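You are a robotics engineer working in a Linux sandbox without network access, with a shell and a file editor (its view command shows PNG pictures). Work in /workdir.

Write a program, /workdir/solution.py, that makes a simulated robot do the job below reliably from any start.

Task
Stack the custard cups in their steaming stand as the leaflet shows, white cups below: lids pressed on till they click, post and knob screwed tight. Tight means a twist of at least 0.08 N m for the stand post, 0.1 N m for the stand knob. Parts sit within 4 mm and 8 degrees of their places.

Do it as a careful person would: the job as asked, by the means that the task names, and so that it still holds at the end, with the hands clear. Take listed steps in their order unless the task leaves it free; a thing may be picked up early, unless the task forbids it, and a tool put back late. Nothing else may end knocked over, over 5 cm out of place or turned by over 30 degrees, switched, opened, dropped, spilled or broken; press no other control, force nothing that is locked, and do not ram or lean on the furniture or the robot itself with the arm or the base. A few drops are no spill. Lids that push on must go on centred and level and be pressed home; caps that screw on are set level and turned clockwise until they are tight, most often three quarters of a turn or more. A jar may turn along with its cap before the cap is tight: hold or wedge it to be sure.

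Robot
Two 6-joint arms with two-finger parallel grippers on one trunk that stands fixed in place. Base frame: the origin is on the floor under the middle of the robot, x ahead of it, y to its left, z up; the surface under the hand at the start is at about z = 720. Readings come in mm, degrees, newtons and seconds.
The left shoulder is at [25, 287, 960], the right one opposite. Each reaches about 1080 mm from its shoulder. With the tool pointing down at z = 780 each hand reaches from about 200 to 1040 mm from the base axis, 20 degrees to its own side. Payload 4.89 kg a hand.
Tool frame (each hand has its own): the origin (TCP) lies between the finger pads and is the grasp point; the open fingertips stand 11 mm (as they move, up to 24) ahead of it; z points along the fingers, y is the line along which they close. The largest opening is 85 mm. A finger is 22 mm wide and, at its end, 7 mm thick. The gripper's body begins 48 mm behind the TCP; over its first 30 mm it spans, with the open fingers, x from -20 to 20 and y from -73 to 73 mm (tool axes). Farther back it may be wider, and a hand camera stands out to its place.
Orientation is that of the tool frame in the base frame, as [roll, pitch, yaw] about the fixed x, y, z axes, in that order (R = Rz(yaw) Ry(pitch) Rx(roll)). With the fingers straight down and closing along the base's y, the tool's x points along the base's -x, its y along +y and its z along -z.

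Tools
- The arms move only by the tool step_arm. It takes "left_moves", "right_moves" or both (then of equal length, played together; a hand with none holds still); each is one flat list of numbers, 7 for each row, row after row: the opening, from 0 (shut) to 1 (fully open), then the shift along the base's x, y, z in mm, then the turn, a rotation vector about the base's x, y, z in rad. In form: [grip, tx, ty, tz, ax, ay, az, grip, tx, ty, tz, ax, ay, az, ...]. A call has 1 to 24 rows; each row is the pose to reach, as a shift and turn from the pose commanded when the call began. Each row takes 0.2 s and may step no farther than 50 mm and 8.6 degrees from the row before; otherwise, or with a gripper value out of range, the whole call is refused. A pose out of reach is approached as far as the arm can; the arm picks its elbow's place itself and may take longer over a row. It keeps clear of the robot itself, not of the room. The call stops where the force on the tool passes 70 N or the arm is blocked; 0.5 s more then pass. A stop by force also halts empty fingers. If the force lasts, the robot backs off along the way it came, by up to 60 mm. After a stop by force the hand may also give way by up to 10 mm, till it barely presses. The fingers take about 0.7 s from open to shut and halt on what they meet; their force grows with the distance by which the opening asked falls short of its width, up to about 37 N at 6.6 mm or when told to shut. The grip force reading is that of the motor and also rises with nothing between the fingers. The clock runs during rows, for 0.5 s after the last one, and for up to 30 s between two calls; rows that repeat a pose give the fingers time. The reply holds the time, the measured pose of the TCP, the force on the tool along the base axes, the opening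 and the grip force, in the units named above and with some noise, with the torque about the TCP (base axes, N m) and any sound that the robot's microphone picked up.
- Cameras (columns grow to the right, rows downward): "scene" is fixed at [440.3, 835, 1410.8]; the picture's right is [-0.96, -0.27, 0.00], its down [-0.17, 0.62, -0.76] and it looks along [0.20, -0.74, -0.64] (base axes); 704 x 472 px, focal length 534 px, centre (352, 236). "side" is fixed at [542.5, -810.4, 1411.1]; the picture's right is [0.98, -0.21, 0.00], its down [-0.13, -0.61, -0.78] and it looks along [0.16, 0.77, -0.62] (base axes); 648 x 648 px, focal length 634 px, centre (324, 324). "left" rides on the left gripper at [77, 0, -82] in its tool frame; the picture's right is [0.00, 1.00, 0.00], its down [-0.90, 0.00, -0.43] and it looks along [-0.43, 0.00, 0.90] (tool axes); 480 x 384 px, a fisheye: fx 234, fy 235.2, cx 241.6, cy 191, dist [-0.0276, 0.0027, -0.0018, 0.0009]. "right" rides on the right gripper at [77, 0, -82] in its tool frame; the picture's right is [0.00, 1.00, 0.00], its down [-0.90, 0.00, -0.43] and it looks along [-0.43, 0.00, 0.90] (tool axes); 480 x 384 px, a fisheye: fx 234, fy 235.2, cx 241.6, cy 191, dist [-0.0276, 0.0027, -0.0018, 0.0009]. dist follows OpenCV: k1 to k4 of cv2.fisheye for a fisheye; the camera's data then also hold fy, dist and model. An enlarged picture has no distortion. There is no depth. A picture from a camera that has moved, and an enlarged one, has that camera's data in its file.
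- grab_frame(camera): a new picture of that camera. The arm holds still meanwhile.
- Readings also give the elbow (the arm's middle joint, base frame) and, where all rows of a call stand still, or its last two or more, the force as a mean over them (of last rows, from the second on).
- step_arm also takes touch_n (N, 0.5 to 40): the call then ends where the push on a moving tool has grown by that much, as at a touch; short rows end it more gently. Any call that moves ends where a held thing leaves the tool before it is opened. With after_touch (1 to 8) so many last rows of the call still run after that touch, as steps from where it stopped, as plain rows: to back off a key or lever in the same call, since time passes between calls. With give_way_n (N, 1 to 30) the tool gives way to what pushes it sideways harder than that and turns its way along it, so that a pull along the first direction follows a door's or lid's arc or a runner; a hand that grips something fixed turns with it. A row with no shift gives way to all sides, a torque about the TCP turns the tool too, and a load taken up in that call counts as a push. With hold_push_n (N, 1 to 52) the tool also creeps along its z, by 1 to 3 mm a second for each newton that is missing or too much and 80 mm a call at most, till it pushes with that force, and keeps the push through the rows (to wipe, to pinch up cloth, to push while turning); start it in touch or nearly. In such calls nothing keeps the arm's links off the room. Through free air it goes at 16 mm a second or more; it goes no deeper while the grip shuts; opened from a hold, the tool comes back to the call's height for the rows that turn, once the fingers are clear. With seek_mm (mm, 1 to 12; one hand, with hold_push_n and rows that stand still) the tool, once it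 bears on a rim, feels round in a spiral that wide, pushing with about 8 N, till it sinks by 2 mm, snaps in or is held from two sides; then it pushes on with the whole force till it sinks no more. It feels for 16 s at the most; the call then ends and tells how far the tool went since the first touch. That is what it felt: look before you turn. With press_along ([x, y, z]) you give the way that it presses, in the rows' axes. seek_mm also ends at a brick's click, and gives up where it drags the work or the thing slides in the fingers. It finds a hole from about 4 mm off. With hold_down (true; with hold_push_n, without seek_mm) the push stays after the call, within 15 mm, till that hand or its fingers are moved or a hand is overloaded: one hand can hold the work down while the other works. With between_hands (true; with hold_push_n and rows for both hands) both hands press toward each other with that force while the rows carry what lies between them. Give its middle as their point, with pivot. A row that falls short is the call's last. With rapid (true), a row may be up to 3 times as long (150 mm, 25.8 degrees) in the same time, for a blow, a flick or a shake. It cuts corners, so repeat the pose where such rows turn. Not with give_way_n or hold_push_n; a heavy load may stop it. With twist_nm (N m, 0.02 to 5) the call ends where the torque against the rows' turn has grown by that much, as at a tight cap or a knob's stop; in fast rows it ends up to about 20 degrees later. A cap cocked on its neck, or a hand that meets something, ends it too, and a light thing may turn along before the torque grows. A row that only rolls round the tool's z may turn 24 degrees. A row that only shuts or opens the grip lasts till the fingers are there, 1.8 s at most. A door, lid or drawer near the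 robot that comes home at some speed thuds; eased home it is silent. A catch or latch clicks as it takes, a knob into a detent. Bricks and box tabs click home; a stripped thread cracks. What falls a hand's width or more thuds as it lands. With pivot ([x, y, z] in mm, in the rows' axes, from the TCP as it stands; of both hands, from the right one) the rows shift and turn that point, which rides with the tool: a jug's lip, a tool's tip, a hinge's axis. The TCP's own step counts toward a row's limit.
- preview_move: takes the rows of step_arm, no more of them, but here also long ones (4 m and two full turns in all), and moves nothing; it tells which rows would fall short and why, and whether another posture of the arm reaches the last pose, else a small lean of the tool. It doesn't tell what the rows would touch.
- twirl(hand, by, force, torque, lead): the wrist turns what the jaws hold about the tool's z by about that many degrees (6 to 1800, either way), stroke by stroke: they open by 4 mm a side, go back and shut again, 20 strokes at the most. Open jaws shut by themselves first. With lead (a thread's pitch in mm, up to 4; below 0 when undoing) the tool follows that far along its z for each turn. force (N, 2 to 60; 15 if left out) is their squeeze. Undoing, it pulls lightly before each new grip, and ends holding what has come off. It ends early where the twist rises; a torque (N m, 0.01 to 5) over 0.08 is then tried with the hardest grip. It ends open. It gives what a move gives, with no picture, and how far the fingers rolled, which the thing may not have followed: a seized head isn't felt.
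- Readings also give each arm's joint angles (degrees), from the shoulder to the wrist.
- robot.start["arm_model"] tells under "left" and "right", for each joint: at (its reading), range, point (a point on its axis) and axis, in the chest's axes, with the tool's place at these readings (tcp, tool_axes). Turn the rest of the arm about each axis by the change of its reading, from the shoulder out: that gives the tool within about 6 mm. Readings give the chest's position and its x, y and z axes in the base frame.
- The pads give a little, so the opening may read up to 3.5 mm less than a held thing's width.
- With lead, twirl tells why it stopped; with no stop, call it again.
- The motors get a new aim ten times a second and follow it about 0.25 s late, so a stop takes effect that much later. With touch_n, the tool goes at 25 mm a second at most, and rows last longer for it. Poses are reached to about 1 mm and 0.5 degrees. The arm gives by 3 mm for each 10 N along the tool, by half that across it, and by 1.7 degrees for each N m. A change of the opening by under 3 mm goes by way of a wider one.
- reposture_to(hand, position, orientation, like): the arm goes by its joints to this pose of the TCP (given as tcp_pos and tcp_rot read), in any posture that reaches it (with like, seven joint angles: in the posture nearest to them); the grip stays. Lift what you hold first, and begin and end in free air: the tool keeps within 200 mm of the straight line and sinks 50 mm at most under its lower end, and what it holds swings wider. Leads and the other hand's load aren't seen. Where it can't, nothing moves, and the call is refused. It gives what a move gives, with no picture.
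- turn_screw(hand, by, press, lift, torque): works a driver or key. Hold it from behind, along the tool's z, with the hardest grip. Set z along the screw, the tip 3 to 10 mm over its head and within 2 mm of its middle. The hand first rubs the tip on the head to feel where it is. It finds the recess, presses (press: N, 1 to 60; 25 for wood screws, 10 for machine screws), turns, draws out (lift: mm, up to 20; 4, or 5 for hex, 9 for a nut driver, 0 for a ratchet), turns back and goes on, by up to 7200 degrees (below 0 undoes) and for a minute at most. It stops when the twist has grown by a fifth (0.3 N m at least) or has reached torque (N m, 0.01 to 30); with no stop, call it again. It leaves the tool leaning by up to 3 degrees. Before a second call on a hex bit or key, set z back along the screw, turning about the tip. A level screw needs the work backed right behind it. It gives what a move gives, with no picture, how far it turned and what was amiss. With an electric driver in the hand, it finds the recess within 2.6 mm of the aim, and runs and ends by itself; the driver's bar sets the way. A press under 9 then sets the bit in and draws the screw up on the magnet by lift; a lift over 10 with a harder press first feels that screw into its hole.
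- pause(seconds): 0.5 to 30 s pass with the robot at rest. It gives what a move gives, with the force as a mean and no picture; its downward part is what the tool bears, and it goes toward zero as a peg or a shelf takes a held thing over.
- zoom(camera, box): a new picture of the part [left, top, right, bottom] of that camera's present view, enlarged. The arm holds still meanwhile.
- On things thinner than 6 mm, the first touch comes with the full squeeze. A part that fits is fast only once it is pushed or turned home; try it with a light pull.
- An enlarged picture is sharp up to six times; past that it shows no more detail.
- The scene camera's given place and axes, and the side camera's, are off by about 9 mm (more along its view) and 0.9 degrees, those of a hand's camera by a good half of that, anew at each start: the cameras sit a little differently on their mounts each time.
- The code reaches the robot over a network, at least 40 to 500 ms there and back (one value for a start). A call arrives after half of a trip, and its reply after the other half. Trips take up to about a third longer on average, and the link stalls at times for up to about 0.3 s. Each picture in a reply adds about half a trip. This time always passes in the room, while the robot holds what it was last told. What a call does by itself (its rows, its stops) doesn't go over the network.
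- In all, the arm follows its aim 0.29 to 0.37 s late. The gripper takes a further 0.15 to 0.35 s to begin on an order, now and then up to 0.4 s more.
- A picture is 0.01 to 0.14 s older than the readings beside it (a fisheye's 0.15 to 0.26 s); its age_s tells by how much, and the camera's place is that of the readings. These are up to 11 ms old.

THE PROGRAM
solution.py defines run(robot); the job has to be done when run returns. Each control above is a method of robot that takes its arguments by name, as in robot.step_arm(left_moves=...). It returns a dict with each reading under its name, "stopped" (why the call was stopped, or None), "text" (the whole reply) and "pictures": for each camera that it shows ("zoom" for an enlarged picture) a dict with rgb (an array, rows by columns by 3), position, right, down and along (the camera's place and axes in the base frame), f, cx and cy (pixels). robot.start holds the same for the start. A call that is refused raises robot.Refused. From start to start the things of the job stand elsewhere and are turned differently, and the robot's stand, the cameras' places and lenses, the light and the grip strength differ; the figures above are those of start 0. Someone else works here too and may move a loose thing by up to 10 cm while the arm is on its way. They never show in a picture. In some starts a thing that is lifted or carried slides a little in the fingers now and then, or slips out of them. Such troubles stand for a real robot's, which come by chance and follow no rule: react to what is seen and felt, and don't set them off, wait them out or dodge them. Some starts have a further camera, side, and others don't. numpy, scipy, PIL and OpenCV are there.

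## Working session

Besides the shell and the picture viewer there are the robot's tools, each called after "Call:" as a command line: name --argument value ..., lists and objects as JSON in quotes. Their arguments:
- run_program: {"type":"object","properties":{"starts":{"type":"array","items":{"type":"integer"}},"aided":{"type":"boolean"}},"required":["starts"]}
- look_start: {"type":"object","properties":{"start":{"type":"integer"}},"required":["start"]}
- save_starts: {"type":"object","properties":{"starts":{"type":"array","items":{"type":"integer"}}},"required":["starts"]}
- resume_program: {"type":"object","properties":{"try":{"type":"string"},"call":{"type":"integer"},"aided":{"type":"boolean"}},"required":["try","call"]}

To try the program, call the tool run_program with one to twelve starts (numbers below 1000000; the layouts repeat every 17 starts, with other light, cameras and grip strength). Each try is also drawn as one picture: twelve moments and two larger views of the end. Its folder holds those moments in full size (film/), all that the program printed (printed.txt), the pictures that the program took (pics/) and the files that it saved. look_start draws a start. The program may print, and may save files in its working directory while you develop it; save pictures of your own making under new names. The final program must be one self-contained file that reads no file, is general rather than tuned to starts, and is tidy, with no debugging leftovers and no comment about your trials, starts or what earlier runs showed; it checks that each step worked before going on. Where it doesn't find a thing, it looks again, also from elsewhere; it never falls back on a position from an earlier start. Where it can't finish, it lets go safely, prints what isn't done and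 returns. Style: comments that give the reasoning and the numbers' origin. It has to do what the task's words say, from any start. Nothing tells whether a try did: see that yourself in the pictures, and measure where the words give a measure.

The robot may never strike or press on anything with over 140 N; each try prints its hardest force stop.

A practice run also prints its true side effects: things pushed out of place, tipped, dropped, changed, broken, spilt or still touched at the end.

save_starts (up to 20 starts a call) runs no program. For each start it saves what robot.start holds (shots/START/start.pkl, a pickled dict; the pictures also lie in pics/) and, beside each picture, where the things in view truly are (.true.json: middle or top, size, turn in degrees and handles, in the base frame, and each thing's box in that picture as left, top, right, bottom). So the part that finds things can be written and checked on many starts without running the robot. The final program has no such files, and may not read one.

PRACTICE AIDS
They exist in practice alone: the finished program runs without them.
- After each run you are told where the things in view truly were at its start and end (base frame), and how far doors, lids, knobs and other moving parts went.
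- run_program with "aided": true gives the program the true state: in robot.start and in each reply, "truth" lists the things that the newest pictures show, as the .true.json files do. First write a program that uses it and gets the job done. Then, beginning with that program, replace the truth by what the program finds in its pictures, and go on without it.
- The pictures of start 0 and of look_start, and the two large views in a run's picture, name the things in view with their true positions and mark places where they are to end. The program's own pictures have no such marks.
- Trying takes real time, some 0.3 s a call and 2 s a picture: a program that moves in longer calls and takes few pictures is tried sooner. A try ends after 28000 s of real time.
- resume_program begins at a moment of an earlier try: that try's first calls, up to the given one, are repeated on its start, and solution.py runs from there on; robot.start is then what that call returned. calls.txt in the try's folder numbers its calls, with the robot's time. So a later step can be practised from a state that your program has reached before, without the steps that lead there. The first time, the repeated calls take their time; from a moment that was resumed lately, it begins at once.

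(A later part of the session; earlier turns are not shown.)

```bash
cd /workdir && wc -l src/*.py dev/*.py && cat src/a_base.py src/b_arm.py
```

```text
  193 src/a_base.py
  192 src/b_arm.py
  102 src/c_view.py
  144 src/d_fit.py
  170 src/e_find.py
  161 src/f_plan.py
  366 src/g_job.py
   65 dev/base.py
   18 dev/e1.py
   25 dev/e2.py
   40 dev/e3.py
   27 dev/e4.py
   40 dev/fit2.py
   76 dev/fitx.py
   27 dev/load.py
   10 dev/mont.py
    8 dev/sm.py
   11 dev/t_cal.py
   23 dev/t_find.py
   32 dev/t_plan.py
   71 dev/trace.py
 1801 total
"""Stack six custard cups in their steaming stand, in the order of the leaflet.

Every part is round, so each is described by a few circles and walls, and is
located by laying that outline over the edges in the hand cameras' pictures.
A part is looked at before it is taken and again in the fingers before it is
set down; each step is then checked by touch, sound or a further picture.

Lengths are in mm, angles in degrees, forces in N and torques in N m.  Poses
are 4 x 4 matrices in the base frame unless they say otherwise.
"""
import math
from dataclasses import dataclass
from functools import cached_property
from itertools import islice, product

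import cv2
import numpy as np
from scipy.ndimage import gaussian_filter1d, maximum_filter, maximum_filter1d, minimum_filter
from scipy.optimize import least_squares
from scipy.signal import fftconvolve
from scipy.spatial.transform import Rotation

TABLE = 720.0       # height of the table, as the task gives it
BOARD = TABLE + 8   # top of the wooden board on which most parts are laid out


class Setback(Exception):
    """A step went wrong in a way that a fresh look and a new attempt may cure."""


# ------------------------------------------------------------------ geometry

X, Y, Z = np.eye(3)
DOWN = np.diag([-1.0, 1.0, -1.0])   # fingers down, camera on the robot's side


def turn(axis, degrees):
    return Rotation.from_rotvec(np.multiply.outer(np.radians(degrees), axis)).as_matrix()


def pose(position=(0, 0, 0), rotation=np.eye(3)):
    result = np.zeros(np.shape(rotation)[:-2] + (4, 4))
    result[..., :3, :3], result[..., :3, 3], result[..., 3, 3] = rotation, position, 1
    return result


def shifted(frame, shift):
    result = frame.copy()
    result[..., :3, 3] += shift
    return result


def apply(frame, points):
    return points @ np.swapaxes(frame[..., :3, :3], -1, -2) + frame[..., None, :3, 3]


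inverse = np.linalg.inv


def unit(vectors):
    return vectors / np.maximum(np.linalg.norm(vectors, axis=-1, keepdims=True), 1e-9)


def wrap(degrees, period=360):
    return (degrees + period / 2) % period - period / 2


def bearing(vector):
    return np.degrees(np.arctan2(vector[..., 1], vector[..., 0]))


def tilt(frame):
    return math.degrees(math.acos(np.clip(frame[2, 2], -1, 1)))


def upright(axis):
    """The smallest rotation that takes z to this axis."""
    return Rotation.align_vectors([axis], [Z])[0].as_matrix()


def apart(a, b):
    """Level distance between the origins of two poses."""
    return math.dist(a[:2, 3], b[:2, 3])


def circle(radius, count):
    angles = np.linspace(0, 2 * np.pi, count, endpoint=False)
    return radius * np.c_[np.cos(angles), np.sin(angles), np.zeros(count)]


# --------------------------------------------------------------------- parts

@dataclass
class Shape:
    """A part in its own frame: the origin under its middle, z up its axis.

    The sizes are measured on the parts, from calibrated close-ups.
    """
    solids: list    # cones (x, y, z0, r0, z1, r1) that fill and hide space
    rims: list      # circles (x, y, z, r) that show as edges
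    backs: list     # rounded rims, sharp only where they form the silhouette
    walls: list     # cones whose sides show as edges
    width: float    # across the place where the fingers hold it
    grip: float     # height of that place
    bite: float     # how far the fingertips reach past it
    leans: tuple    # angles between tool and axis at which it can be held, either way

    @property
    def height(self):
        return max(solid[4] for solid in self.solids)

    @property
    def radius(self):
        return max(solid[5] for solid in self.solids)


PLATE = 2.5                      # thickness of a tier's plate
SEATS = circle(53.0, 3)          # middles of a tier's three rings
CUP_WALL = (0, 0, 0, 22.5, 41, 26)
POST_WALLS = [(0, 0, 0, 8, 128.5, 8), (0, 0, 129, 3, 143, 3)]
KNOB_WALLS = [(0, 0, 0, 12, 16, 12), (0, 0, 16, 18.3, 29, 18.3)]
TUBE = (0, 0, PLATE, 13, 56, 13)

SHAPES = {
    "foot": Shape(solids=[(0, 0, 10, 88, 14, 88), (0, 0, 14, 3, 28, 3)],
                  rims=[(0, 0, 14, 88)], backs=[], walls=[(0, 0, 17, 3, 28, 3)],
                  width=6, grip=24, bite=5, leans=(0, 10, 20)),
    "post": Shape(solids=POST_WALLS,
                  rims=[(0, 0, 0, 8), (0, 0, 128.7, 7.7), (0, 0, 143, 2.4)], backs=[],
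                  walls=POST_WALLS, width=16, grip=108, bite=14, leans=(0, 10, 20, 30, 40, 50)),
    "tier": Shape(solids=[(0, 0, 0, 85, PLATE, 85), TUBE],
                  rims=[(0, 0, PLATE, 85), (0, 0, 56, 13), (0, 0, 56, 8.7)]
                  + [(x, y, 10.5, r) for x, y, _ in SEATS for r in (24.4, 26.7)],
                  backs=[], walls=[TUBE], width=26, grip=44, bite=11, leans=(0, 15, 30, 35, 40)),
    "cup": Shape(solids=[CUP_WALL],
                 rims=[(0, 0, 0, 22.5), (0, 0, 41.3, 26), (0, 0, 41.9, 23.4)], backs=[],
                 walls=[CUP_WALL], width=52, grip=35, bite=11, leans=(0, 5, 10, 20, 30, 40)),
    "lid": Shape(solids=[(0, 0, 0, 30, 10.4, 30)],
                 rims=[(0, 0, 0, 30)], backs=[(0, 0, 11.3, 29.6)], walls=[],
                 width=60, grip=6, bite=4, leans=(0, 5, 10, 15, 20)),
    "cover": Shape(solids=[(0, 0, 0, 82, 3, 82), (0, 0, 3, 15, 18, 15)],
                   rims=[(0, 0, 3, 82), (0, 0, 18, 15), (0, 0, 18, 8.7)], backs=[], walls=[],
                   width=30, grip=11.5, bite=6.5, leans=(0, 10, 20, 30)),
    "knob": Shape(solids=KNOB_WALLS,
                  rims=[(0, 0, 0, 12), (0, 0, 16, 18.3), (0, 0, 29, 18.3)], backs=[],
                  walls=KNOB_WALLS, width=37, grip=22.5, bite=8,
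                  leans=(0, 10, 20, 30, 45, 90, 115)),
}


@dataclass(eq=False)
class Part:
    kind: str
    pose: np.ndarray
    finish: str = ""
    quality: float = 0.0    # how well its outline matched the last pictures

    @property
    def shape(self):
        return SHAPES[self.kind]

    @property
    def name(self):
        return f"{self.finish} {self.kind}".strip()

    @property
    def middle(self):
        return self.pose[:3, 3] + self.pose[:3, 2] * self.shape.height / 2

    @property
    def bottom(self):
        return apply(self.pose, self.hull())[:, 2].min()

    def hull(self):
        """Points round its solids, in its own frame."""
        return np.vstack([circle(r, 8 + int(r / 2)) + (x, y, z)
                          for x, y, z0, r0, z1, r1 in self.shape.solids
                          for z, r in zip(np.linspace(z0, z1, 3), np.linspace(r0, r1, 3))])

    def columns(self):
        """Upright cylinders (x, y, radius, top) that cover it and all below it."""
        solids = self.shape.solids
        if self.kind == "tier":
            solids = solids + [(x, y, 0, 27, 11, 27) for x, y, _ in SEATS]
        slope = math.hypot(*self.pose[:2, 2])
        result = []
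        for x, y, z0, r0, z1, r1 in solids:
            count = 1 + int((z1 - z0) * slope / 5)
            for share in np.linspace(1, 0, count):
                radius = r0 + (r1 - r0) * share
                p = self.pose @ (x, y, z0 + (z1 - z0) * share, 1)
                result.append((p[0], p[1], radius, p[2] + radius * slope))
        return result


# ---------------------------------------------------------------------- arms

WIDEST = 85.0
REACH_MARGIN = 8     # the arm model is good to about 6 mm
ROLL_LIMIT = 165     # the last joint ends at 175 degrees either way
# Where the hand camera is meant to sit in the tool frame; its axes are the columns.
MOUNT = pose((77, 0, -82), np.array([[0, 1, 0], [-0.9023, 0, -0.4311], [-0.4311, 0, 0.9023]]).T)


def tip_depth(opening):
    """How far the fingertips stand ahead of the TCP: they swing on 57 mm links."""
    return 24.2 - 57 + math.sqrt(57 ** 2 - (opening / 2 - 5.5) ** 2)


def pointing(position, yaw=0, lean=0):
    """A tool pose with the fingers down, leaning away from the camera's side."""
    return pose(position, turn(Z, yaw) @ turn(Y, -lean) @ DOWN)


def hand_boxes(opening):
    """The hand as boxes (low corner, high corner) in the tool frame, measured on it."""
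    half, tip = opening / 2, tip_depth(opening)
    finger = [((-11, half, tip - 6), (11, half + 7.5, tip)),
              ((-11, half, tip - 38), (11, half + 13, tip - 6)),
              ((-17, half + 1, tip - 56), (17, half + 32, tip - 38)),
              ((-19, half / 2 + 6, -92), (19, 63 + opening / 7, tip - 56))]
    mirrored = [((a[0], -b[1], a[2]), (b[0], -a[1], b[2])) for a, b in finger]
    return np.array(finger + mirrored + [
        ((-19, -42, -98), (19, 42, -48)),       # palm
        ((-38, -22, -200), (38, 22, -98)),      # round body, as two crossed boxes
        ((-22, -38, -200), (22, 38, -98)),
        ((-55, -17, -118), (-31, 17, -82)),     # box opposite the camera
        ((38, -6, -125), (64, 6, -100)),        # camera bracket
        ((64, -14, -113), (98, 14, -80))])      # camera


def hand_points(opening):
    """Points on the hand's boxes, close enough that the post cannot pass between."""
    clouds = []
    for low, high in hand_boxes(opening):
        axes = [np.linspace(a, b, 2 + int((b - a) / step))
                for a, b, step in zip(low, high, (11, 11, 22))]
        grid = np.stack(np.meshgrid(*axes), -1).reshape(-1, 3)
        clouds.append(grid[((grid == low) | (grid == high)).any(1)])
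    return np.vstack(clouds)


class Arm:
    """One arm with its hand, its camera and what it holds."""

    def __init__(self, robot, side):
        self.robot, self.side = robot, side
        self.lens = robot.start["pictures"][side]
        self.mount, self.calibrated = MOUNT, False
        self.load = None        # the part in the fingers
        self.hold = None        # its pose in the tool frame
        self.read(robot.start)
        self.grip = min(self.opening, WIDEST)

        model = robot.start["arm_model"][side]
        points = np.array(model["point"]) + robot.start["chest position"]
        across = np.array(model["axis"][1])

        def link(a, b):
            return np.linalg.norm(np.cross(b - a, across))

        self.base = points[0]
        self.length = link(points[1], points[3]) + link(points[3], points[4])
        self.offset = (points[5] - points[0]) @ across
        self.wrist = abs((points[6] - points[5]) @ model["axis"][5])
        self.hand = abs((np.subtract(model["tcp"], model["point"][5])) @ model["axis"][6])

    def read(self, reply):
        self.reply = reply
        angles = Rotation.from_euler("xyz", reply[f"{self.side}_tcp_rot"], degrees=True)
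        self.pose = pose(reply[f"{self.side}_tcp_pos"], angles.as_matrix())
        self.opening = reply[f"{self.side}_opening"]
        self.force = np.array(reply.get(f"{self.side}_mean force", reply[f"{self.side}_ft_force"]))
        if self.load:
            self.load.pose = self.pose @ self.hold
        return reply["stopped"]

    def posture(self, poses):
        """For tool poses: spare reach, the last joint's angle, the wrist joints' places."""
        z = poses[..., :3, 2]
        centre = poses[..., :3, 3] - self.hand * z
        out = centre - self.base
        distance = np.maximum(np.hypot(out[..., 0], out[..., 1]), abs(self.offset) + 1)
        azimuth = np.arctan2(out[..., 1], out[..., 0]) - np.arcsin(self.offset / distance)
        across = np.stack([-np.sin(azimuth), np.cos(azimuth), 0 * azimuth], -1)
        forward = unit(np.cross(z, across))
        inner = centre - self.wrist * forward
        outer = inner - self.offset * across
        spare = self.length - np.linalg.norm(outer - self.base, axis=-1)
        # Stay well off the wrist's singularity, and off the base, where the elbow folds up.
        sound = ((abs((z * across).sum(-1)) < 0.85) & (distance > 2 * abs(self.offset))
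                 & (spare < 0.75 * self.length))
        roll = np.degrees(np.arctan2(-(poses[..., :3, 1] * forward).sum(-1),
                                     -(poses[..., :3, 0] * forward).sum(-1)))
        return np.where(sound, spare, -1000), roll, np.stack([centre, inner, outer], -2)

    def reaches(self, poses, margin=REACH_MARGIN):
        spare, roll, _ = self.posture(poses)
        return (spare > margin) & (abs(roll) < ROLL_LIMIT)

    def drawn_in(self, goal, margin=REACH_MARGIN):
        """The pose, shifted toward or from the arm's base as little as it takes to reach it."""
        inward = unit((self.base - goal[:3, 3]) * (1, 1, 0))
        steps = np.outer(np.arange(0, 400, 4), (1, -1)).reshape(-1, 1)
        poses = pose(goal[:3, 3] + steps * inward, np.tile(goal[:3, :3], (len(steps), 1, 1)))
        return poses[np.argmax(self.posture(poses)[0] > margin)]

    def between(self, start, goal, shares):
        """Poses on the way; the hand swivels the way round that its last joint allows."""
        swivel = wrap(bearing(goal[:3, 1]) - bearing(start[:3, 1]))
        roll = self.posture(goal)[1] - self.posture(start)[1]
        swivel += 360 * round((roll - swivel) / 360)
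        rest = Rotation.from_matrix(turn(Z, -swivel) @ goal[:3, :3] @ start[:3, :3].T).as_rotvec()
        leaning = Rotation.from_rotvec(np.outer(shares, rest)).as_matrix()
        return pose(start[:3, 3] + np.outer(shares, goal[:3, 3] - start[:3, 3]),
                    turn(Z, swivel * shares) @ leaning @ start[:3, :3])

    def rows(self, waypoints, stride):
        """One pose for each row of step_arm, eased in and out."""
        result, start = [], self.pose
        for goal in waypoints:
            trial = self.between(start, goal, np.linspace(0, 1, 9))[:, :3, :3]
            angle = np.degrees(Rotation.from_matrix(
                trial[1:] @ trial[:-1].transpose(0, 2, 1)).magnitude().max() * 8)
            # A row may turn by 8.6 degrees.
            count = math.ceil(max(math.dist(start[:3, 3], goal[:3, 3]) / stride, angle / 8, 1))
            shares = np.arange(1, count + 1) / count
            if count > 1:
                shares = np.r_[0.35 / count, shares[:-1], 1 - 0.3 / count, 1]
            result += list(self.between(start, goal, shares))
            start = goal
        return result

    def move(self, *waypoints, opening=None, stride=45, rest=1, **options):
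        """Go through the waypoints; tells why the move was stopped, if it was.

        Rows count from the measured pose, so each move also takes out the
        error that the last one left.  Resting rows let the arm settle.
        """
        if opening is not None:
            self.grip = min(opening, WIDEST)
        rows, origin = self.rows(waypoints or [self.pose], stride), self.pose
        rows += rows[-1:] * rest
        # 21 rows of 8 degrees keep a call's rotation vectors under half a turn.
        calls = math.ceil(len(rows) / 21)
        for batch in np.array_split(np.array(rows), calls):
            turns = Rotation.from_matrix(batch[:, :3, :3] @ origin[:3, :3].T).as_rotvec()
            table = np.c_[np.full(len(batch), self.grip / WIDEST),
                          batch[:, :3, 3] - origin[:3, 3], turns]
            stopped = self.read(self.robot.step_arm(
                **{f"{self.side}_moves": table.ravel().tolist()}, **options))
            if stopped:
                return stopped
            origin = batch[-1]
        return None

    def go(self, *waypoints, **options):
        """A move that nothing should stop."""
        stopped = self.move(*waypoints, **options)
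        if stopped:
            raise Setback(f"the {self.side} arm was stopped: {stopped}")

    def settle(self, goal, **options):
        """Go to the pose and take out what the joints' play leaves."""
        for _ in range(4):
            self.go(goal, **options)
            if math.dist(self.pose[:3, 3], goal[:3, 3]) < 0.35:
                break

    def picture(self, box):
        reply = self.robot.zoom(camera=self.side, box=[int(edge) for edge in box])
        return View(reply["pictures"]["zoom"], self)

    def look(self, parts, margin):
        """An enlarged picture of the hand camera that takes in the parts and a margin."""
        points = np.vstack([apply(part.pose, part.hull()) for part in parts])
        points = (points[:, None] + circle(margin, 4)).reshape(-1, 3)
        pixels = project(self.lens, apply(inverse(self.pose @ self.mount), points))
        size = np.array(self.lens["rgb"].shape[1::-1])
        # A box under a sixth of the picture's width would show no more detail.
        least = size[0] / 6
        low, high = pixels.min(0).clip(0, size), pixels.max(0).clip(0, size)
        middle = ((low + high) / 2).clip(least / 2, size - least / 2)
        return self.picture([*np.minimum(low, middle - least / 2),
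                             *np.maximum(high, middle + least / 2)])
```

```bash
cd /workdir && cat src/g_job.py && cat dev/trace.py dev/build.sh
```

```text
# ------------------------------------------------------------------- the job

ORDER = ["pierced foot", "post", "tier", *["white cup"] * 3, *["yellow lid"] * 3,
         "tier", *["brown cup"] * 3, *["teal lid"] * 3, "cover", "knob"]
# Twist asked for: the task's 0.08 and 0.1, and more than the sensor's noise on top.
TWIST = {"post": 0.14, "knob": 0.17}
PITCH = 1.0     # of the M6 threads
TOUCH = 4       # a touch that stands clear of the force sensor's noise


class Job:
    def __init__(self, robot):
        self.robot = robot
        self.arms = [Arm(robot, side) for side in ("left", "right")]
        self.table = Table(self.arms)
        self.stack = self.table.stack
        self.busy = None        # the arm that is over the table; the other is parked
        self.tight = set()

    # ---- moving about

    def park(self, arm):
        if arm.load is None:
            arm.grip = WIDEST if self.table.room(arm, arm.pose[None], WIDEST)[0] > 5 else arm.grip
        home = pointing((500, math.copysign(560, arm.base[1]), 1080))
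        arm.go(*self.table.route(arm, home), rest=0)

    def travel(self, arm, goal, **options):
        if self.busy not in (arm, None):
            self.park(self.busy)
        self.busy = arm
        # A load is carried at 150 mm/s, so that it doesn't swing.
        arm.go(*self.table.route(arm, goal), stride=30 if arm.load else 45, **options)

    # ---- finding things

    def sweep(self, centre, back, offsets):
        """Wide pictures from 340 mm above the table, half of them with each hand."""
        views = []
        for offset in offsets:
            arm = max(self.arms, key=lambda arm: arm.base[1] * offset)
            spot = pointing((centre[0] - back, centre[1] + offset, 1060), lean=10)
            self.travel(arm, arm.drawn_in(spot), opening=WIDEST)
            views.append(arm.picture((110, 30, 374, 270)))      # all that is above the fingers
        return views

    def survey(self):
        """Find every part that is not yet stacked, looking again from elsewhere if need be."""
        if self.stack:
            centre = self.stack[0].middle
        else:   # the fixed camera is too coarse for the small parts, but shows where to look
            glimpsed = find_parts([View(self.robot.start["pictures"]["scene"])], [])
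            discs = [part.middle for part in glimpsed if part.kind in ("foot", "tier")]
            centre = np.mean(discs, axis=0) if discs else (800, 0)
        if len(self.stack) == 1:
            self.stack.clear()      # the bare foot is as loose as anything
        found, self.views = [], []
        for back, offsets in ((140, (-390, -130, 130, 390)), (260, (460, 200, -40, -300, -540)),
                              (30, (-460, -200, 60, 320))):
            views = self.sweep(centre, back, offsets)
            self.views += views
            found += find_parts(views, self.stack + found)
            centre = next((part.middle for part in self.stack + found if part.kind == "foot"), centre)
            if len(self.stack + found) == len(ORDER):
                break
        self.stack += [part for part in found if part.kind == "foot"]
        self.table.loose = [part for part in found if part.kind != "foot"]
        if not self.stack:
            raise Setback("the stand's foot was not found")

    def calibrate(self, arm):
        """Look at one lid from six sides and distances to learn where the camera sits."""
        def lookouts(lid):
            facing = bearing(lid.middle - arm.base)
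            for distance, yaw, lean, aside in ((200, 0, 0, 110), (110, 0, 25, 0), (110, 65, -15, 0),
                                               (70, 65, 0, 0), (70, -65, 0, 0), (130, -65, 0, -80)):
                aimed = pointing(lid.middle, facing + yaw, lean)
                spot = aimed @ pose((0, aside, -distance))
                if arm.reaches(spot) and self.table.room(arm, spot[None], WIDEST)[0] > 12:
                    yield spot

        lids = [part for part in self.table.loose if part.kind == "lid"]
        if not lids:
            raise Setback("no lid was found")
        lid = min(lids, key=lambda lid: abs(math.dist(lid.middle, arm.base) - 650)
                  + 10 * tilt(lid.pose) - 500 * len(list(lookouts(lid))))
        views = []
        for spot in lookouts(lid):
            self.travel(arm, spot, rest=2)
            views.append(arm.look([lid], 18))
        if len(views) < 4 or hand_eye(views, lid) > 0.8:
            arm.mount = MOUNT
            raise Setback(f"the {lid.name} did not stay where it was seen")
        arm.calibrated = True

    def chart(self):
        """With both cameras calibrated, place all parts anew and note where the board is."""
        for part in self.table.parts:
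            locate(part, [view for view in self.views if view.frames(part.middle)], 9, self.table.parts)
        foot = self.stack[0]
        foot.pose = pose((*foot.pose[:2, 3], BOARD))
        self.table.level = [part.middle[:2] for part in self.table.parts if part.kind != "knob"
                            and part.middle[2] - part.shape.height / 2 > BOARD - 3]

    def sight_stand(self, arm, support):
        """Measure where the stand is, and in it the part that takes the next one."""
        view = arm.look(self.stack, 10)
        others = self.table.parts
        spin = 4 * (len(self.stack) > 2)
        if fit(self.stack, [view], (8, 8, 0, 0, 0, spin), self.stack[0].pose, others) < MATCH:
            raise Setback("the stand is not where it was")
        if support.kind in ("tier", "cup"):    # these have some play
            fit([support], [view], (1.5, 1.5, 0, 0, 0, 2 * (support.kind == "tier")),
                others=others, scales=FINE)

    # ---- taking and setting down

    def close_in(self, part, plan):
        """Bring the open fingers round the part, looking twice on the way.

        Returns False if it lies so differently that the grasp has to be chosen anew.
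        """
        arm, shape, before = plan.arm, part.shape, part.pose
        tool = part.pose @ grasps(shape, plan.lean, plan.spin)
        # Come straight down, as far as that is possible between the fingers.
        up = unit(Z - tool[:3, 1] * tool[2, 1])
        clear = apply(part.pose, part.hull())[:, 2].max() - tool[2, 3] + 36
        self.travel(arm, arm.drawn_in(shifted(tool, up * (clear + 50))), opening=shape.width + SLACK)
        views = [arm.look([part], 14)]
        if locate(part, views, 10, self.table.parts, anew=part.quality != 1) < MATCH:
            raise Setback(f"the {part.name} is not where it was seen")
        turned = np.degrees(np.arccos(np.clip(before[:3, 2] @ part.pose[:3, 2], -1, 1)))
        if part.kind == "tier":
            part.pose = part.pose @ pose(rotation=turn(Z, 120 * round(
                wrap(bearing(before[:3, 0]) - bearing(part.pose[:3, 0])) / 120)))
        if turned > 5 or math.dist(before[:3, 3], part.pose[:3, 3]) > 6:
            part.quality = 1
            return False

        def grasp():
            spin = bearing(-tool[:3, 1] @ part.pose[:3, :3]) + 90
            return part.pose @ grasps(shape, plan.lean, spin)

        arm.go(shifted(grasp(), up * clear))
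        views.append(arm.look([part], 8))
        if locate(Part(part.kind, part.pose), views[1:], 3, set(self.table.parts) - {part}) < MATCH:
            raise Setback(f"the {part.name} is not where it was seen")
        locate(part, views, 2, self.table.parts)
        ground_part(part, views, self.table.parts)
        arm.settle(shifted(grasp(), up * (clear - 8)))
        if arm.move(grasp(), touch_n=TOUCH):
            raise Setback(f"the fingers met something on their way round the {part.name}")
        return True

    def grip(self, arm, part):
        """Shut the fingers on the part, and check by their opening that they have it."""
        arm.go(opening=part.shape.width - 8, rest=3)
        if not -4 < arm.opening - part.shape.width < 2:
            raise Setback(f"the fingers did not close on the {part.name}")
        hold = inverse(arm.pose) @ part.pose
        hold[1, 3] -= (hold @ (0, 0, part.shape.grip, 1))[1]    # they have centred it
        arm.load, arm.hold = part, hold

    def sight_load(self, arm):
        """Measure how the part sits in the fingers; it may have slid or swung."""
        part = arm.load
        axis, across = part.pose[:3, 2], arm.pose[:3, 1]
        frame = pose(part.pose[:3, 3] + axis * part.shape.grip,
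                     np.c_[np.cross(across, axis), unit(across - axis * (across @ axis)), axis])
        spread = (5, 0.7, 5, 1.5, 10, 4 * (part.kind == "tier"))
        if fit([part], [arm.look([part], 10)], spread, frame) < MATCH:
            raise Setback(f"the {part.name} is not in the fingers as it was")
        arm.hold = inverse(arm.pose) @ part.pose

    def release(self, arm, rise):
        part, arm.load = arm.load, None
        arm.go(opening=part.shape.width + SLACK, rest=2)
        arm.go(arm.drawn_in(shifted(arm.pose, Z * rise)))

    def lower(self, arm, goal):
        """Lower the load until it touches; returns how far above the goal it is then."""
        stopped = arm.move(shifted(goal, -2 * Z) @ inverse(arm.hold), touch_n=TOUCH)
        if stopped and "as was asked" not in stopped:
            raise Setback(f"the {arm.side} arm was stopped: {stopped}")
        return arm.load.pose[2, 3] - goal[2, 3]

    def press(self, arm, force, **options):
        arm.move(rest=5, hold_push_n=force, press_along=[0, 0, -1], **options)

    def set_down(self, arm, goal):
        """Put the load on a free spot."""
        goal = goal @ pose(rotation=turn(Z, self.table.landing(arm, goal, 40)))
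        self.travel(arm, shifted(goal, Z * 55) @ inverse(arm.hold))
        self.sight_load(arm)
        arm.go(shifted(goal, Z * 6) @ inverse(arm.hold))
        self.lower(arm, goal)
        self.release(arm, 50)

    def take(self, candidates, goal, rise):
        """Pick up the handiest of the candidates for this goal, by way of a free spot if need be."""
        for _ in range(6):
            plans = [(self.table.plan(part, goal, rise), part) for part in candidates]
            direct = [(plan, part) for plan, part in plans if plan]
            if direct:
                stop, (plan, part) = None, min(direct, key=lambda option: option[0].cost)
            else:
                part = candidates[0]
                stop, plan = self.table.relay(part, goal, rise)
            if self.close_in(part, plan):
                arm = plan.arm
                self.grip(arm, part)
                arm.go(shifted(arm.pose, Z * 30), stride=15)
                if stop is None:
                    return arm
                self.set_down(arm, stop)
        raise Setback(f"the {candidates[0].name} could not be picked up")

    # ---- the steps of the leaflet

    def next_place(self):
        """The part that carries the next one, the place for that, and from how high it is guided."""
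        kind = ORDER[len(self.stack)].split()[-1]
        foot, post = self.stack[0], self.stack[:2][-1]
        tiers = [part for part in self.stack if part.kind == "tier"]
        on_tier = self.stack[self.stack.index(tiers[-1]) + 1:] if tiers else []
        if kind == "post":
            return foot, foot.pose @ pose(Z * 16.5), 11.5
        if kind == "cup":
            return tiers[-1], tiers[-1].pose @ pose(SEATS[2 - len(on_tier)] + Z * PLATE), 8
        if kind == "lid":
            return on_tier[-3], on_tier[-3].pose @ pose(Z * 33), 9
        if kind == "knob":
            return post, post.pose @ pose(Z * 129), 14
        # One ring faces the robot; that keeps the other two from being right behind the post.
        height, facing = BOARD + 14, 180 + wrap(bearing(self.stand_arm.base - foot.middle) - 180) / 3
        if tiers:
            height, facing = tiers[-1].pose[2, 3] + 56, bearing(tiers[-1].pose[:3, 0])
        return post, pose((*post.pose[:2, 3], height), turn(Z, facing)), post.pose[2, 3] + 143 - height

    @property
    def stand_arm(self):
        return min(self.arms, key=lambda arm: math.dist(arm.base, self.stack[0].middle))

    def draw_foot_near(self):
        """Slide the foot toward the nearer arm if that can hardly reach over it upright."""
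        foot, arm = self.stack[0], self.stand_arm

        def spare(spot):
            return arm.posture(pointing((*spot[:2], BOARD + 185)))[0]

        if spare(foot.middle) > 25:
            return
        # At most 40 mm, so that it stays within the 5 cm that the task allows.
        shifts = np.vstack([circle(radius, 24) for radius in range(0, 41, 5)])
        rim = foot.pose[:3, 3] + circle(foot.shape.radius, 60)
        shifts = shifts[self.table.gaps(rim + shifts[:, None], foot) > 4]
        if not len(shifts):
            return
        shift = max(shifts, key=lambda shift: min(spare(foot.middle + shift), 35) - np.linalg.norm(shift) / 20)
        plan = self.table.plan(foot, shifted(foot.pose, shift), 30)
        if plan and self.close_in(foot, plan):
            self.grip(plan.arm, foot)
            plan.arm.go(shifted(plan.arm.pose, shift), stride=6)
            self.release(plan.arm, 60)

    def seat(self, arm, goal, guided):
        """Lower the load onto its place and press it home; tells whether it went."""
        part = arm.load
        arm.go(shifted(goal, Z * (guided + 12)) @ inverse(arm.hold))
        arm.settle(shifted(goal, Z * (guided + 4)) @ inverse(arm.hold))
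        above = self.lower(arm, goal)
        if part.kind == "lid":
            self.press(arm, 25)
            return part.pose[2, 3] - goal[2, 3] < 2
        if part.kind in TWIST:
            self.press(arm, 8)
            if part.pose[2, 3] - goal[2, 3] > 6:
                self.press(arm, 8, seek_mm=3)
            return part.pose[2, 3] - goal[2, 3] < 6
        for _ in range(2):
            if above > 2 and part.kind != "cup":
                self.press(arm, 8, seek_mm=3)
                above = self.lower(arm, shifted(part.pose, Z * (goal[2, 3] - part.pose[2, 3])))
        return above < 3

    def stack_next(self):
        name = ORDER[len(self.stack)]
        candidates = [part for part in self.table.loose if part.name == name]
        if not candidates:
            raise Setback(f"no {name} was found")
        support, goal, guided = self.next_place()
        rise = guided + 25
        arm = self.take(candidates, goal, rise)
        part = arm.load
        for _ in range(3):
            spin = pose(rotation=turn(Z, self.table.landing(arm, goal, rise)))
            hover = arm.drawn_in(shifted(goal @ spin, Z * (guided + 45)) @ inverse(arm.hold))
            self.travel(arm, self.table.lookout(arm, hover, self.stack))
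            self.sight_stand(arm, support)
            if not np.allclose(arm.pose, hover, atol=5):
                self.travel(arm, hover)
            self.sight_load(arm)
            goal = self.next_place()[1]
            if self.seat(arm, goal @ spin, guided):
                break
            arm.go(shifted(arm.pose, Z * (goal[2, 3] + rise - part.pose[2, 3])), stride=15)
        else:
            raise Setback(f"the {name} would not go into its place")
        self.release(arm, guided + 55)
        part.pose = goal
        self.table.loose.remove(part)
        self.stack.append(part)
        self.check(arm, part)

    def check(self, arm, part):
        seen = Part(part.kind, part.pose)
        fit([seen], [arm.look([part], 10)], (3, 3, 3, 4, 4, 4 * (part.kind == "tier")),
            others=self.stack[:-1])

    def screw(self, part):
        """Turn the post or the knob clockwise until the wrist feels it tight."""
        arm, shape = self.stand_arm, part.shape
        holds = part.pose @ grasps(shape, 0)
        spare, roll, _ = arm.posture(holds)
        tool = holds[abs(roll).argmin()]
        self.travel(arm, arm.drawn_in(shifted(tool, Z * 75)), opening=shape.width + SLACK)
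        self.sight_stand(arm, part)
        tool = shifted(part.pose @ grasps(shape, 0)[abs(roll).argmin()], Z * 3)
        arm.settle(shifted(tool, Z * (shape.height - shape.grip + shape.bite + 4)), opening=shape.width + SLACK)
        if arm.move(tool, touch_n=TOUCH):
            raise Setback(f"the fingers met something on their way round the {part.name}")
        arm.settle(tool)
        for _ in range(2):
            stopped = arm.read(self.robot.twirl(hand=arm.side, by=1800, force=20,
                                                torque=TWIST[part.kind], lead=PITCH))
            if stopped:
                break
        arm.go(opening=shape.width + SLACK)
        arm.go(arm.drawn_in(shifted(arm.pose, Z * 70)))
        if not stopped or "twist" not in stopped:
            raise Setback(f"the {part.name} did not come tight")
        self.tight.add(part)

    def work(self):
        for arm in self.arms:
            self.park(arm)
        self.survey()
        for arm in self.arms:
            self.calibrate(arm)
        self.chart()
        self.draw_foot_near()
        while True:
            top = self.stack[-1]
            if top.kind in TWIST and top not in self.tight:
                self.screw(top)
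            elif len(self.stack) < len(ORDER):
                self.stack_next()
            else:
                break
        self.park(self.busy)


def run(robot):
    Job(robot).work()


# ================= development tracing (not part of the final program)
import pickle, time, traceback, os
cv2.setNumThreads(1)
np.set_printoptions(precision=1, suppress=True, linewidth=200)
_T = open('trace.txt', 'w'); _N = [0, 0.0]; _JOB = [None]
def _log(*a): print(f'{_N[0]:4d} {_N[1]:6.1f}', *a, file=_T, flush=True)
class _Spy:
    def __init__(s, robot): s._r = robot; s.start = robot.start; s.Refused = robot.Refused
    def __getattr__(s, name):
        f = getattr(s._r, name)
        def call(**k):
            r = f(**k); _N[0] += 1; _N[1] = r.get('clock', _N[1])
            if name == 'zoom': return r
            side = 'left' if 'left_moves' in k else 'right' if 'right_moves' in k else k.get('hand', 'left')
            rows = k.get(side + '_moves'); opt = {a: b for a, b in k.items() if 'moves' not in a and a != 'press_along'}
            extra = {a: b for a, b in r.items() if a not in ('text', 'pictures', 'clock', 'stopped', 'truth', 'chest position', 'chest axes') and not a.startswith(('left_', 'right_'))}
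            _log('   ', name, side[0], f'{len(rows)//7}r g{rows[-7]*85:.0f}' if rows else '', opt or '', np.array(r[side + '_tcp_pos']), 'F', np.array(r.get(side + '_mean force', r[side + '_ft_force'])), 'T', r[side + '_wrist_torque'], 'o', r[side + '_opening'], r[side + '_gripper_force'], r['stopped'] or '', extra or '')
            if name != 'step_arm' or 'seek_mm' in k: _log('     TEXT', r['text'][:500].replace('\n', ' | '))
            return r
        return call
def _short(x):
    if isinstance(x, Part): return f'{x.name}@{x.pose[:3,3]}t{tilt(x.pose):.1f}y{bearing(x.pose[:3,0]):.1f}q{x.quality:.2f}'
    if isinstance(x, Arm): return x.side
    if isinstance(x, Plan): return f'plan({x.arm.side},{x.lean},{x.spin},{x.cost:.1f})'
    if isinstance(x, np.ndarray): return str(x[:3, 3]) if x.shape == (4, 4) else str(x)
    if isinstance(x, (list, tuple)): return '[' + ','.join(map(_short, x)) + ']'
    if isinstance(x, float): return f'{x:.2f}'
    return str(x)
def _wrap(name):
    f = getattr(Job, name)
    def g(self, *a, **k):
        _log('>', name, *map(_short, a)); r = f(self, *a, **k)
        if name in ('survey', 'chart'): _log('<', name, _short(self.table.parts))
        elif name == 'calibrate': _log('<', name, (a[0].mount - MOUNT)[:3, 3])
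        elif r is not None: _log('<', name, _short(r))
        if name in ('stack_next', 'screw', 'draw_foot_near'): _save(self)
        return r
    setattr(Job, name, g)
def _save(job):
    pickle.dump(dict(stack=[(p.kind, p.pose, p.finish) for p in job.stack], loose=[(p.kind, p.pose, p.finish) for p in job.table.loose], level=job.table.level,
                     mounts=[a.mount for a in job.arms], busy=job.busy and job.busy.side, tight=[p.kind for p in job.tight], extra=getattr(job, '_extra', None)), open(f'state_{_N[0]:04d}.pkl', 'wb'))
for _n in [n for n, f in vars(Job).items() if callable(f) and n not in ('__init__', 'travel', 'next_place', 'work', 'sweep', 'press', 'release', 'park')]: _wrap(_n)
_fit0 = fit; _LAST = {}
def fit(parts, views, spread, frame=None, others=(), scales=(1, 0.35, 0.12)):
    before = parts[0].pose; q = _fit0(parts, views, spread, frame, others, scales)
    v = views[-1] if views else None
    if v is not None and getattr(v, 'n', None):
        _log('      fit', len(parts), len(views), _short(parts[0]), 'd', parts[0].pose[:3, 3] - before[:3, 3]) if scales != FINE or max(spread) < 5 else None
        if scales != FINE or max(spread) < 5:
            im = v.lens['rgb'][:, :, ::-1].copy()
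            for u in v.pixels(shown_outline(parts, v, others)[0]): cv2.circle(im, (int(u[0] * 16), int(u[1] * 16)), 14, (255, 0, 255), -1, cv2.LINE_AA, 4)
            cv2.imwrite(f'v{v.n:04d}.jpg', im)
    return q
_look0 = Arm.look
def _look(self, parts, margin):
    v = _look0(self, parts, margin); v.n = _N[0]
    pickle.dump(dict(lens={k: x for k, x in v.lens.items() if k != 'rgb'}, tool=v.tool, opening=v.opening, mount=self.mount, parts=[(p.kind, p.pose) for p in parts],
                     others=[(p.kind, p.pose) for p in _JOB[0].table.parts if p not in parts]), open(f'v{v.n:04d}.pkl', 'wb'))
    return v
Arm.look = _look
_init0 = Job.__init__
def _init(self, robot): _JOB[0] = self; _init0(self, robot)
Job.__init__ = _init
_run0 = run
def run(robot):
    try: _run0(_Spy(robot))
    except BaseException as e:
        _log(traceback.format_exc()); print('FAILED', _N, repr(e)[:200])
    print('stacked', len(_JOB[0].stack), 'cpu', round(time.process_time()))
#!/bin/bash
cd /workdir; cat src/[a-z]_*.py "$@" > solution.py; python -m pyflakes solution.py 2>/dev/null; python -c "import ast;ast.parse(open('solution.py').read())"; wc -l solution.py
```

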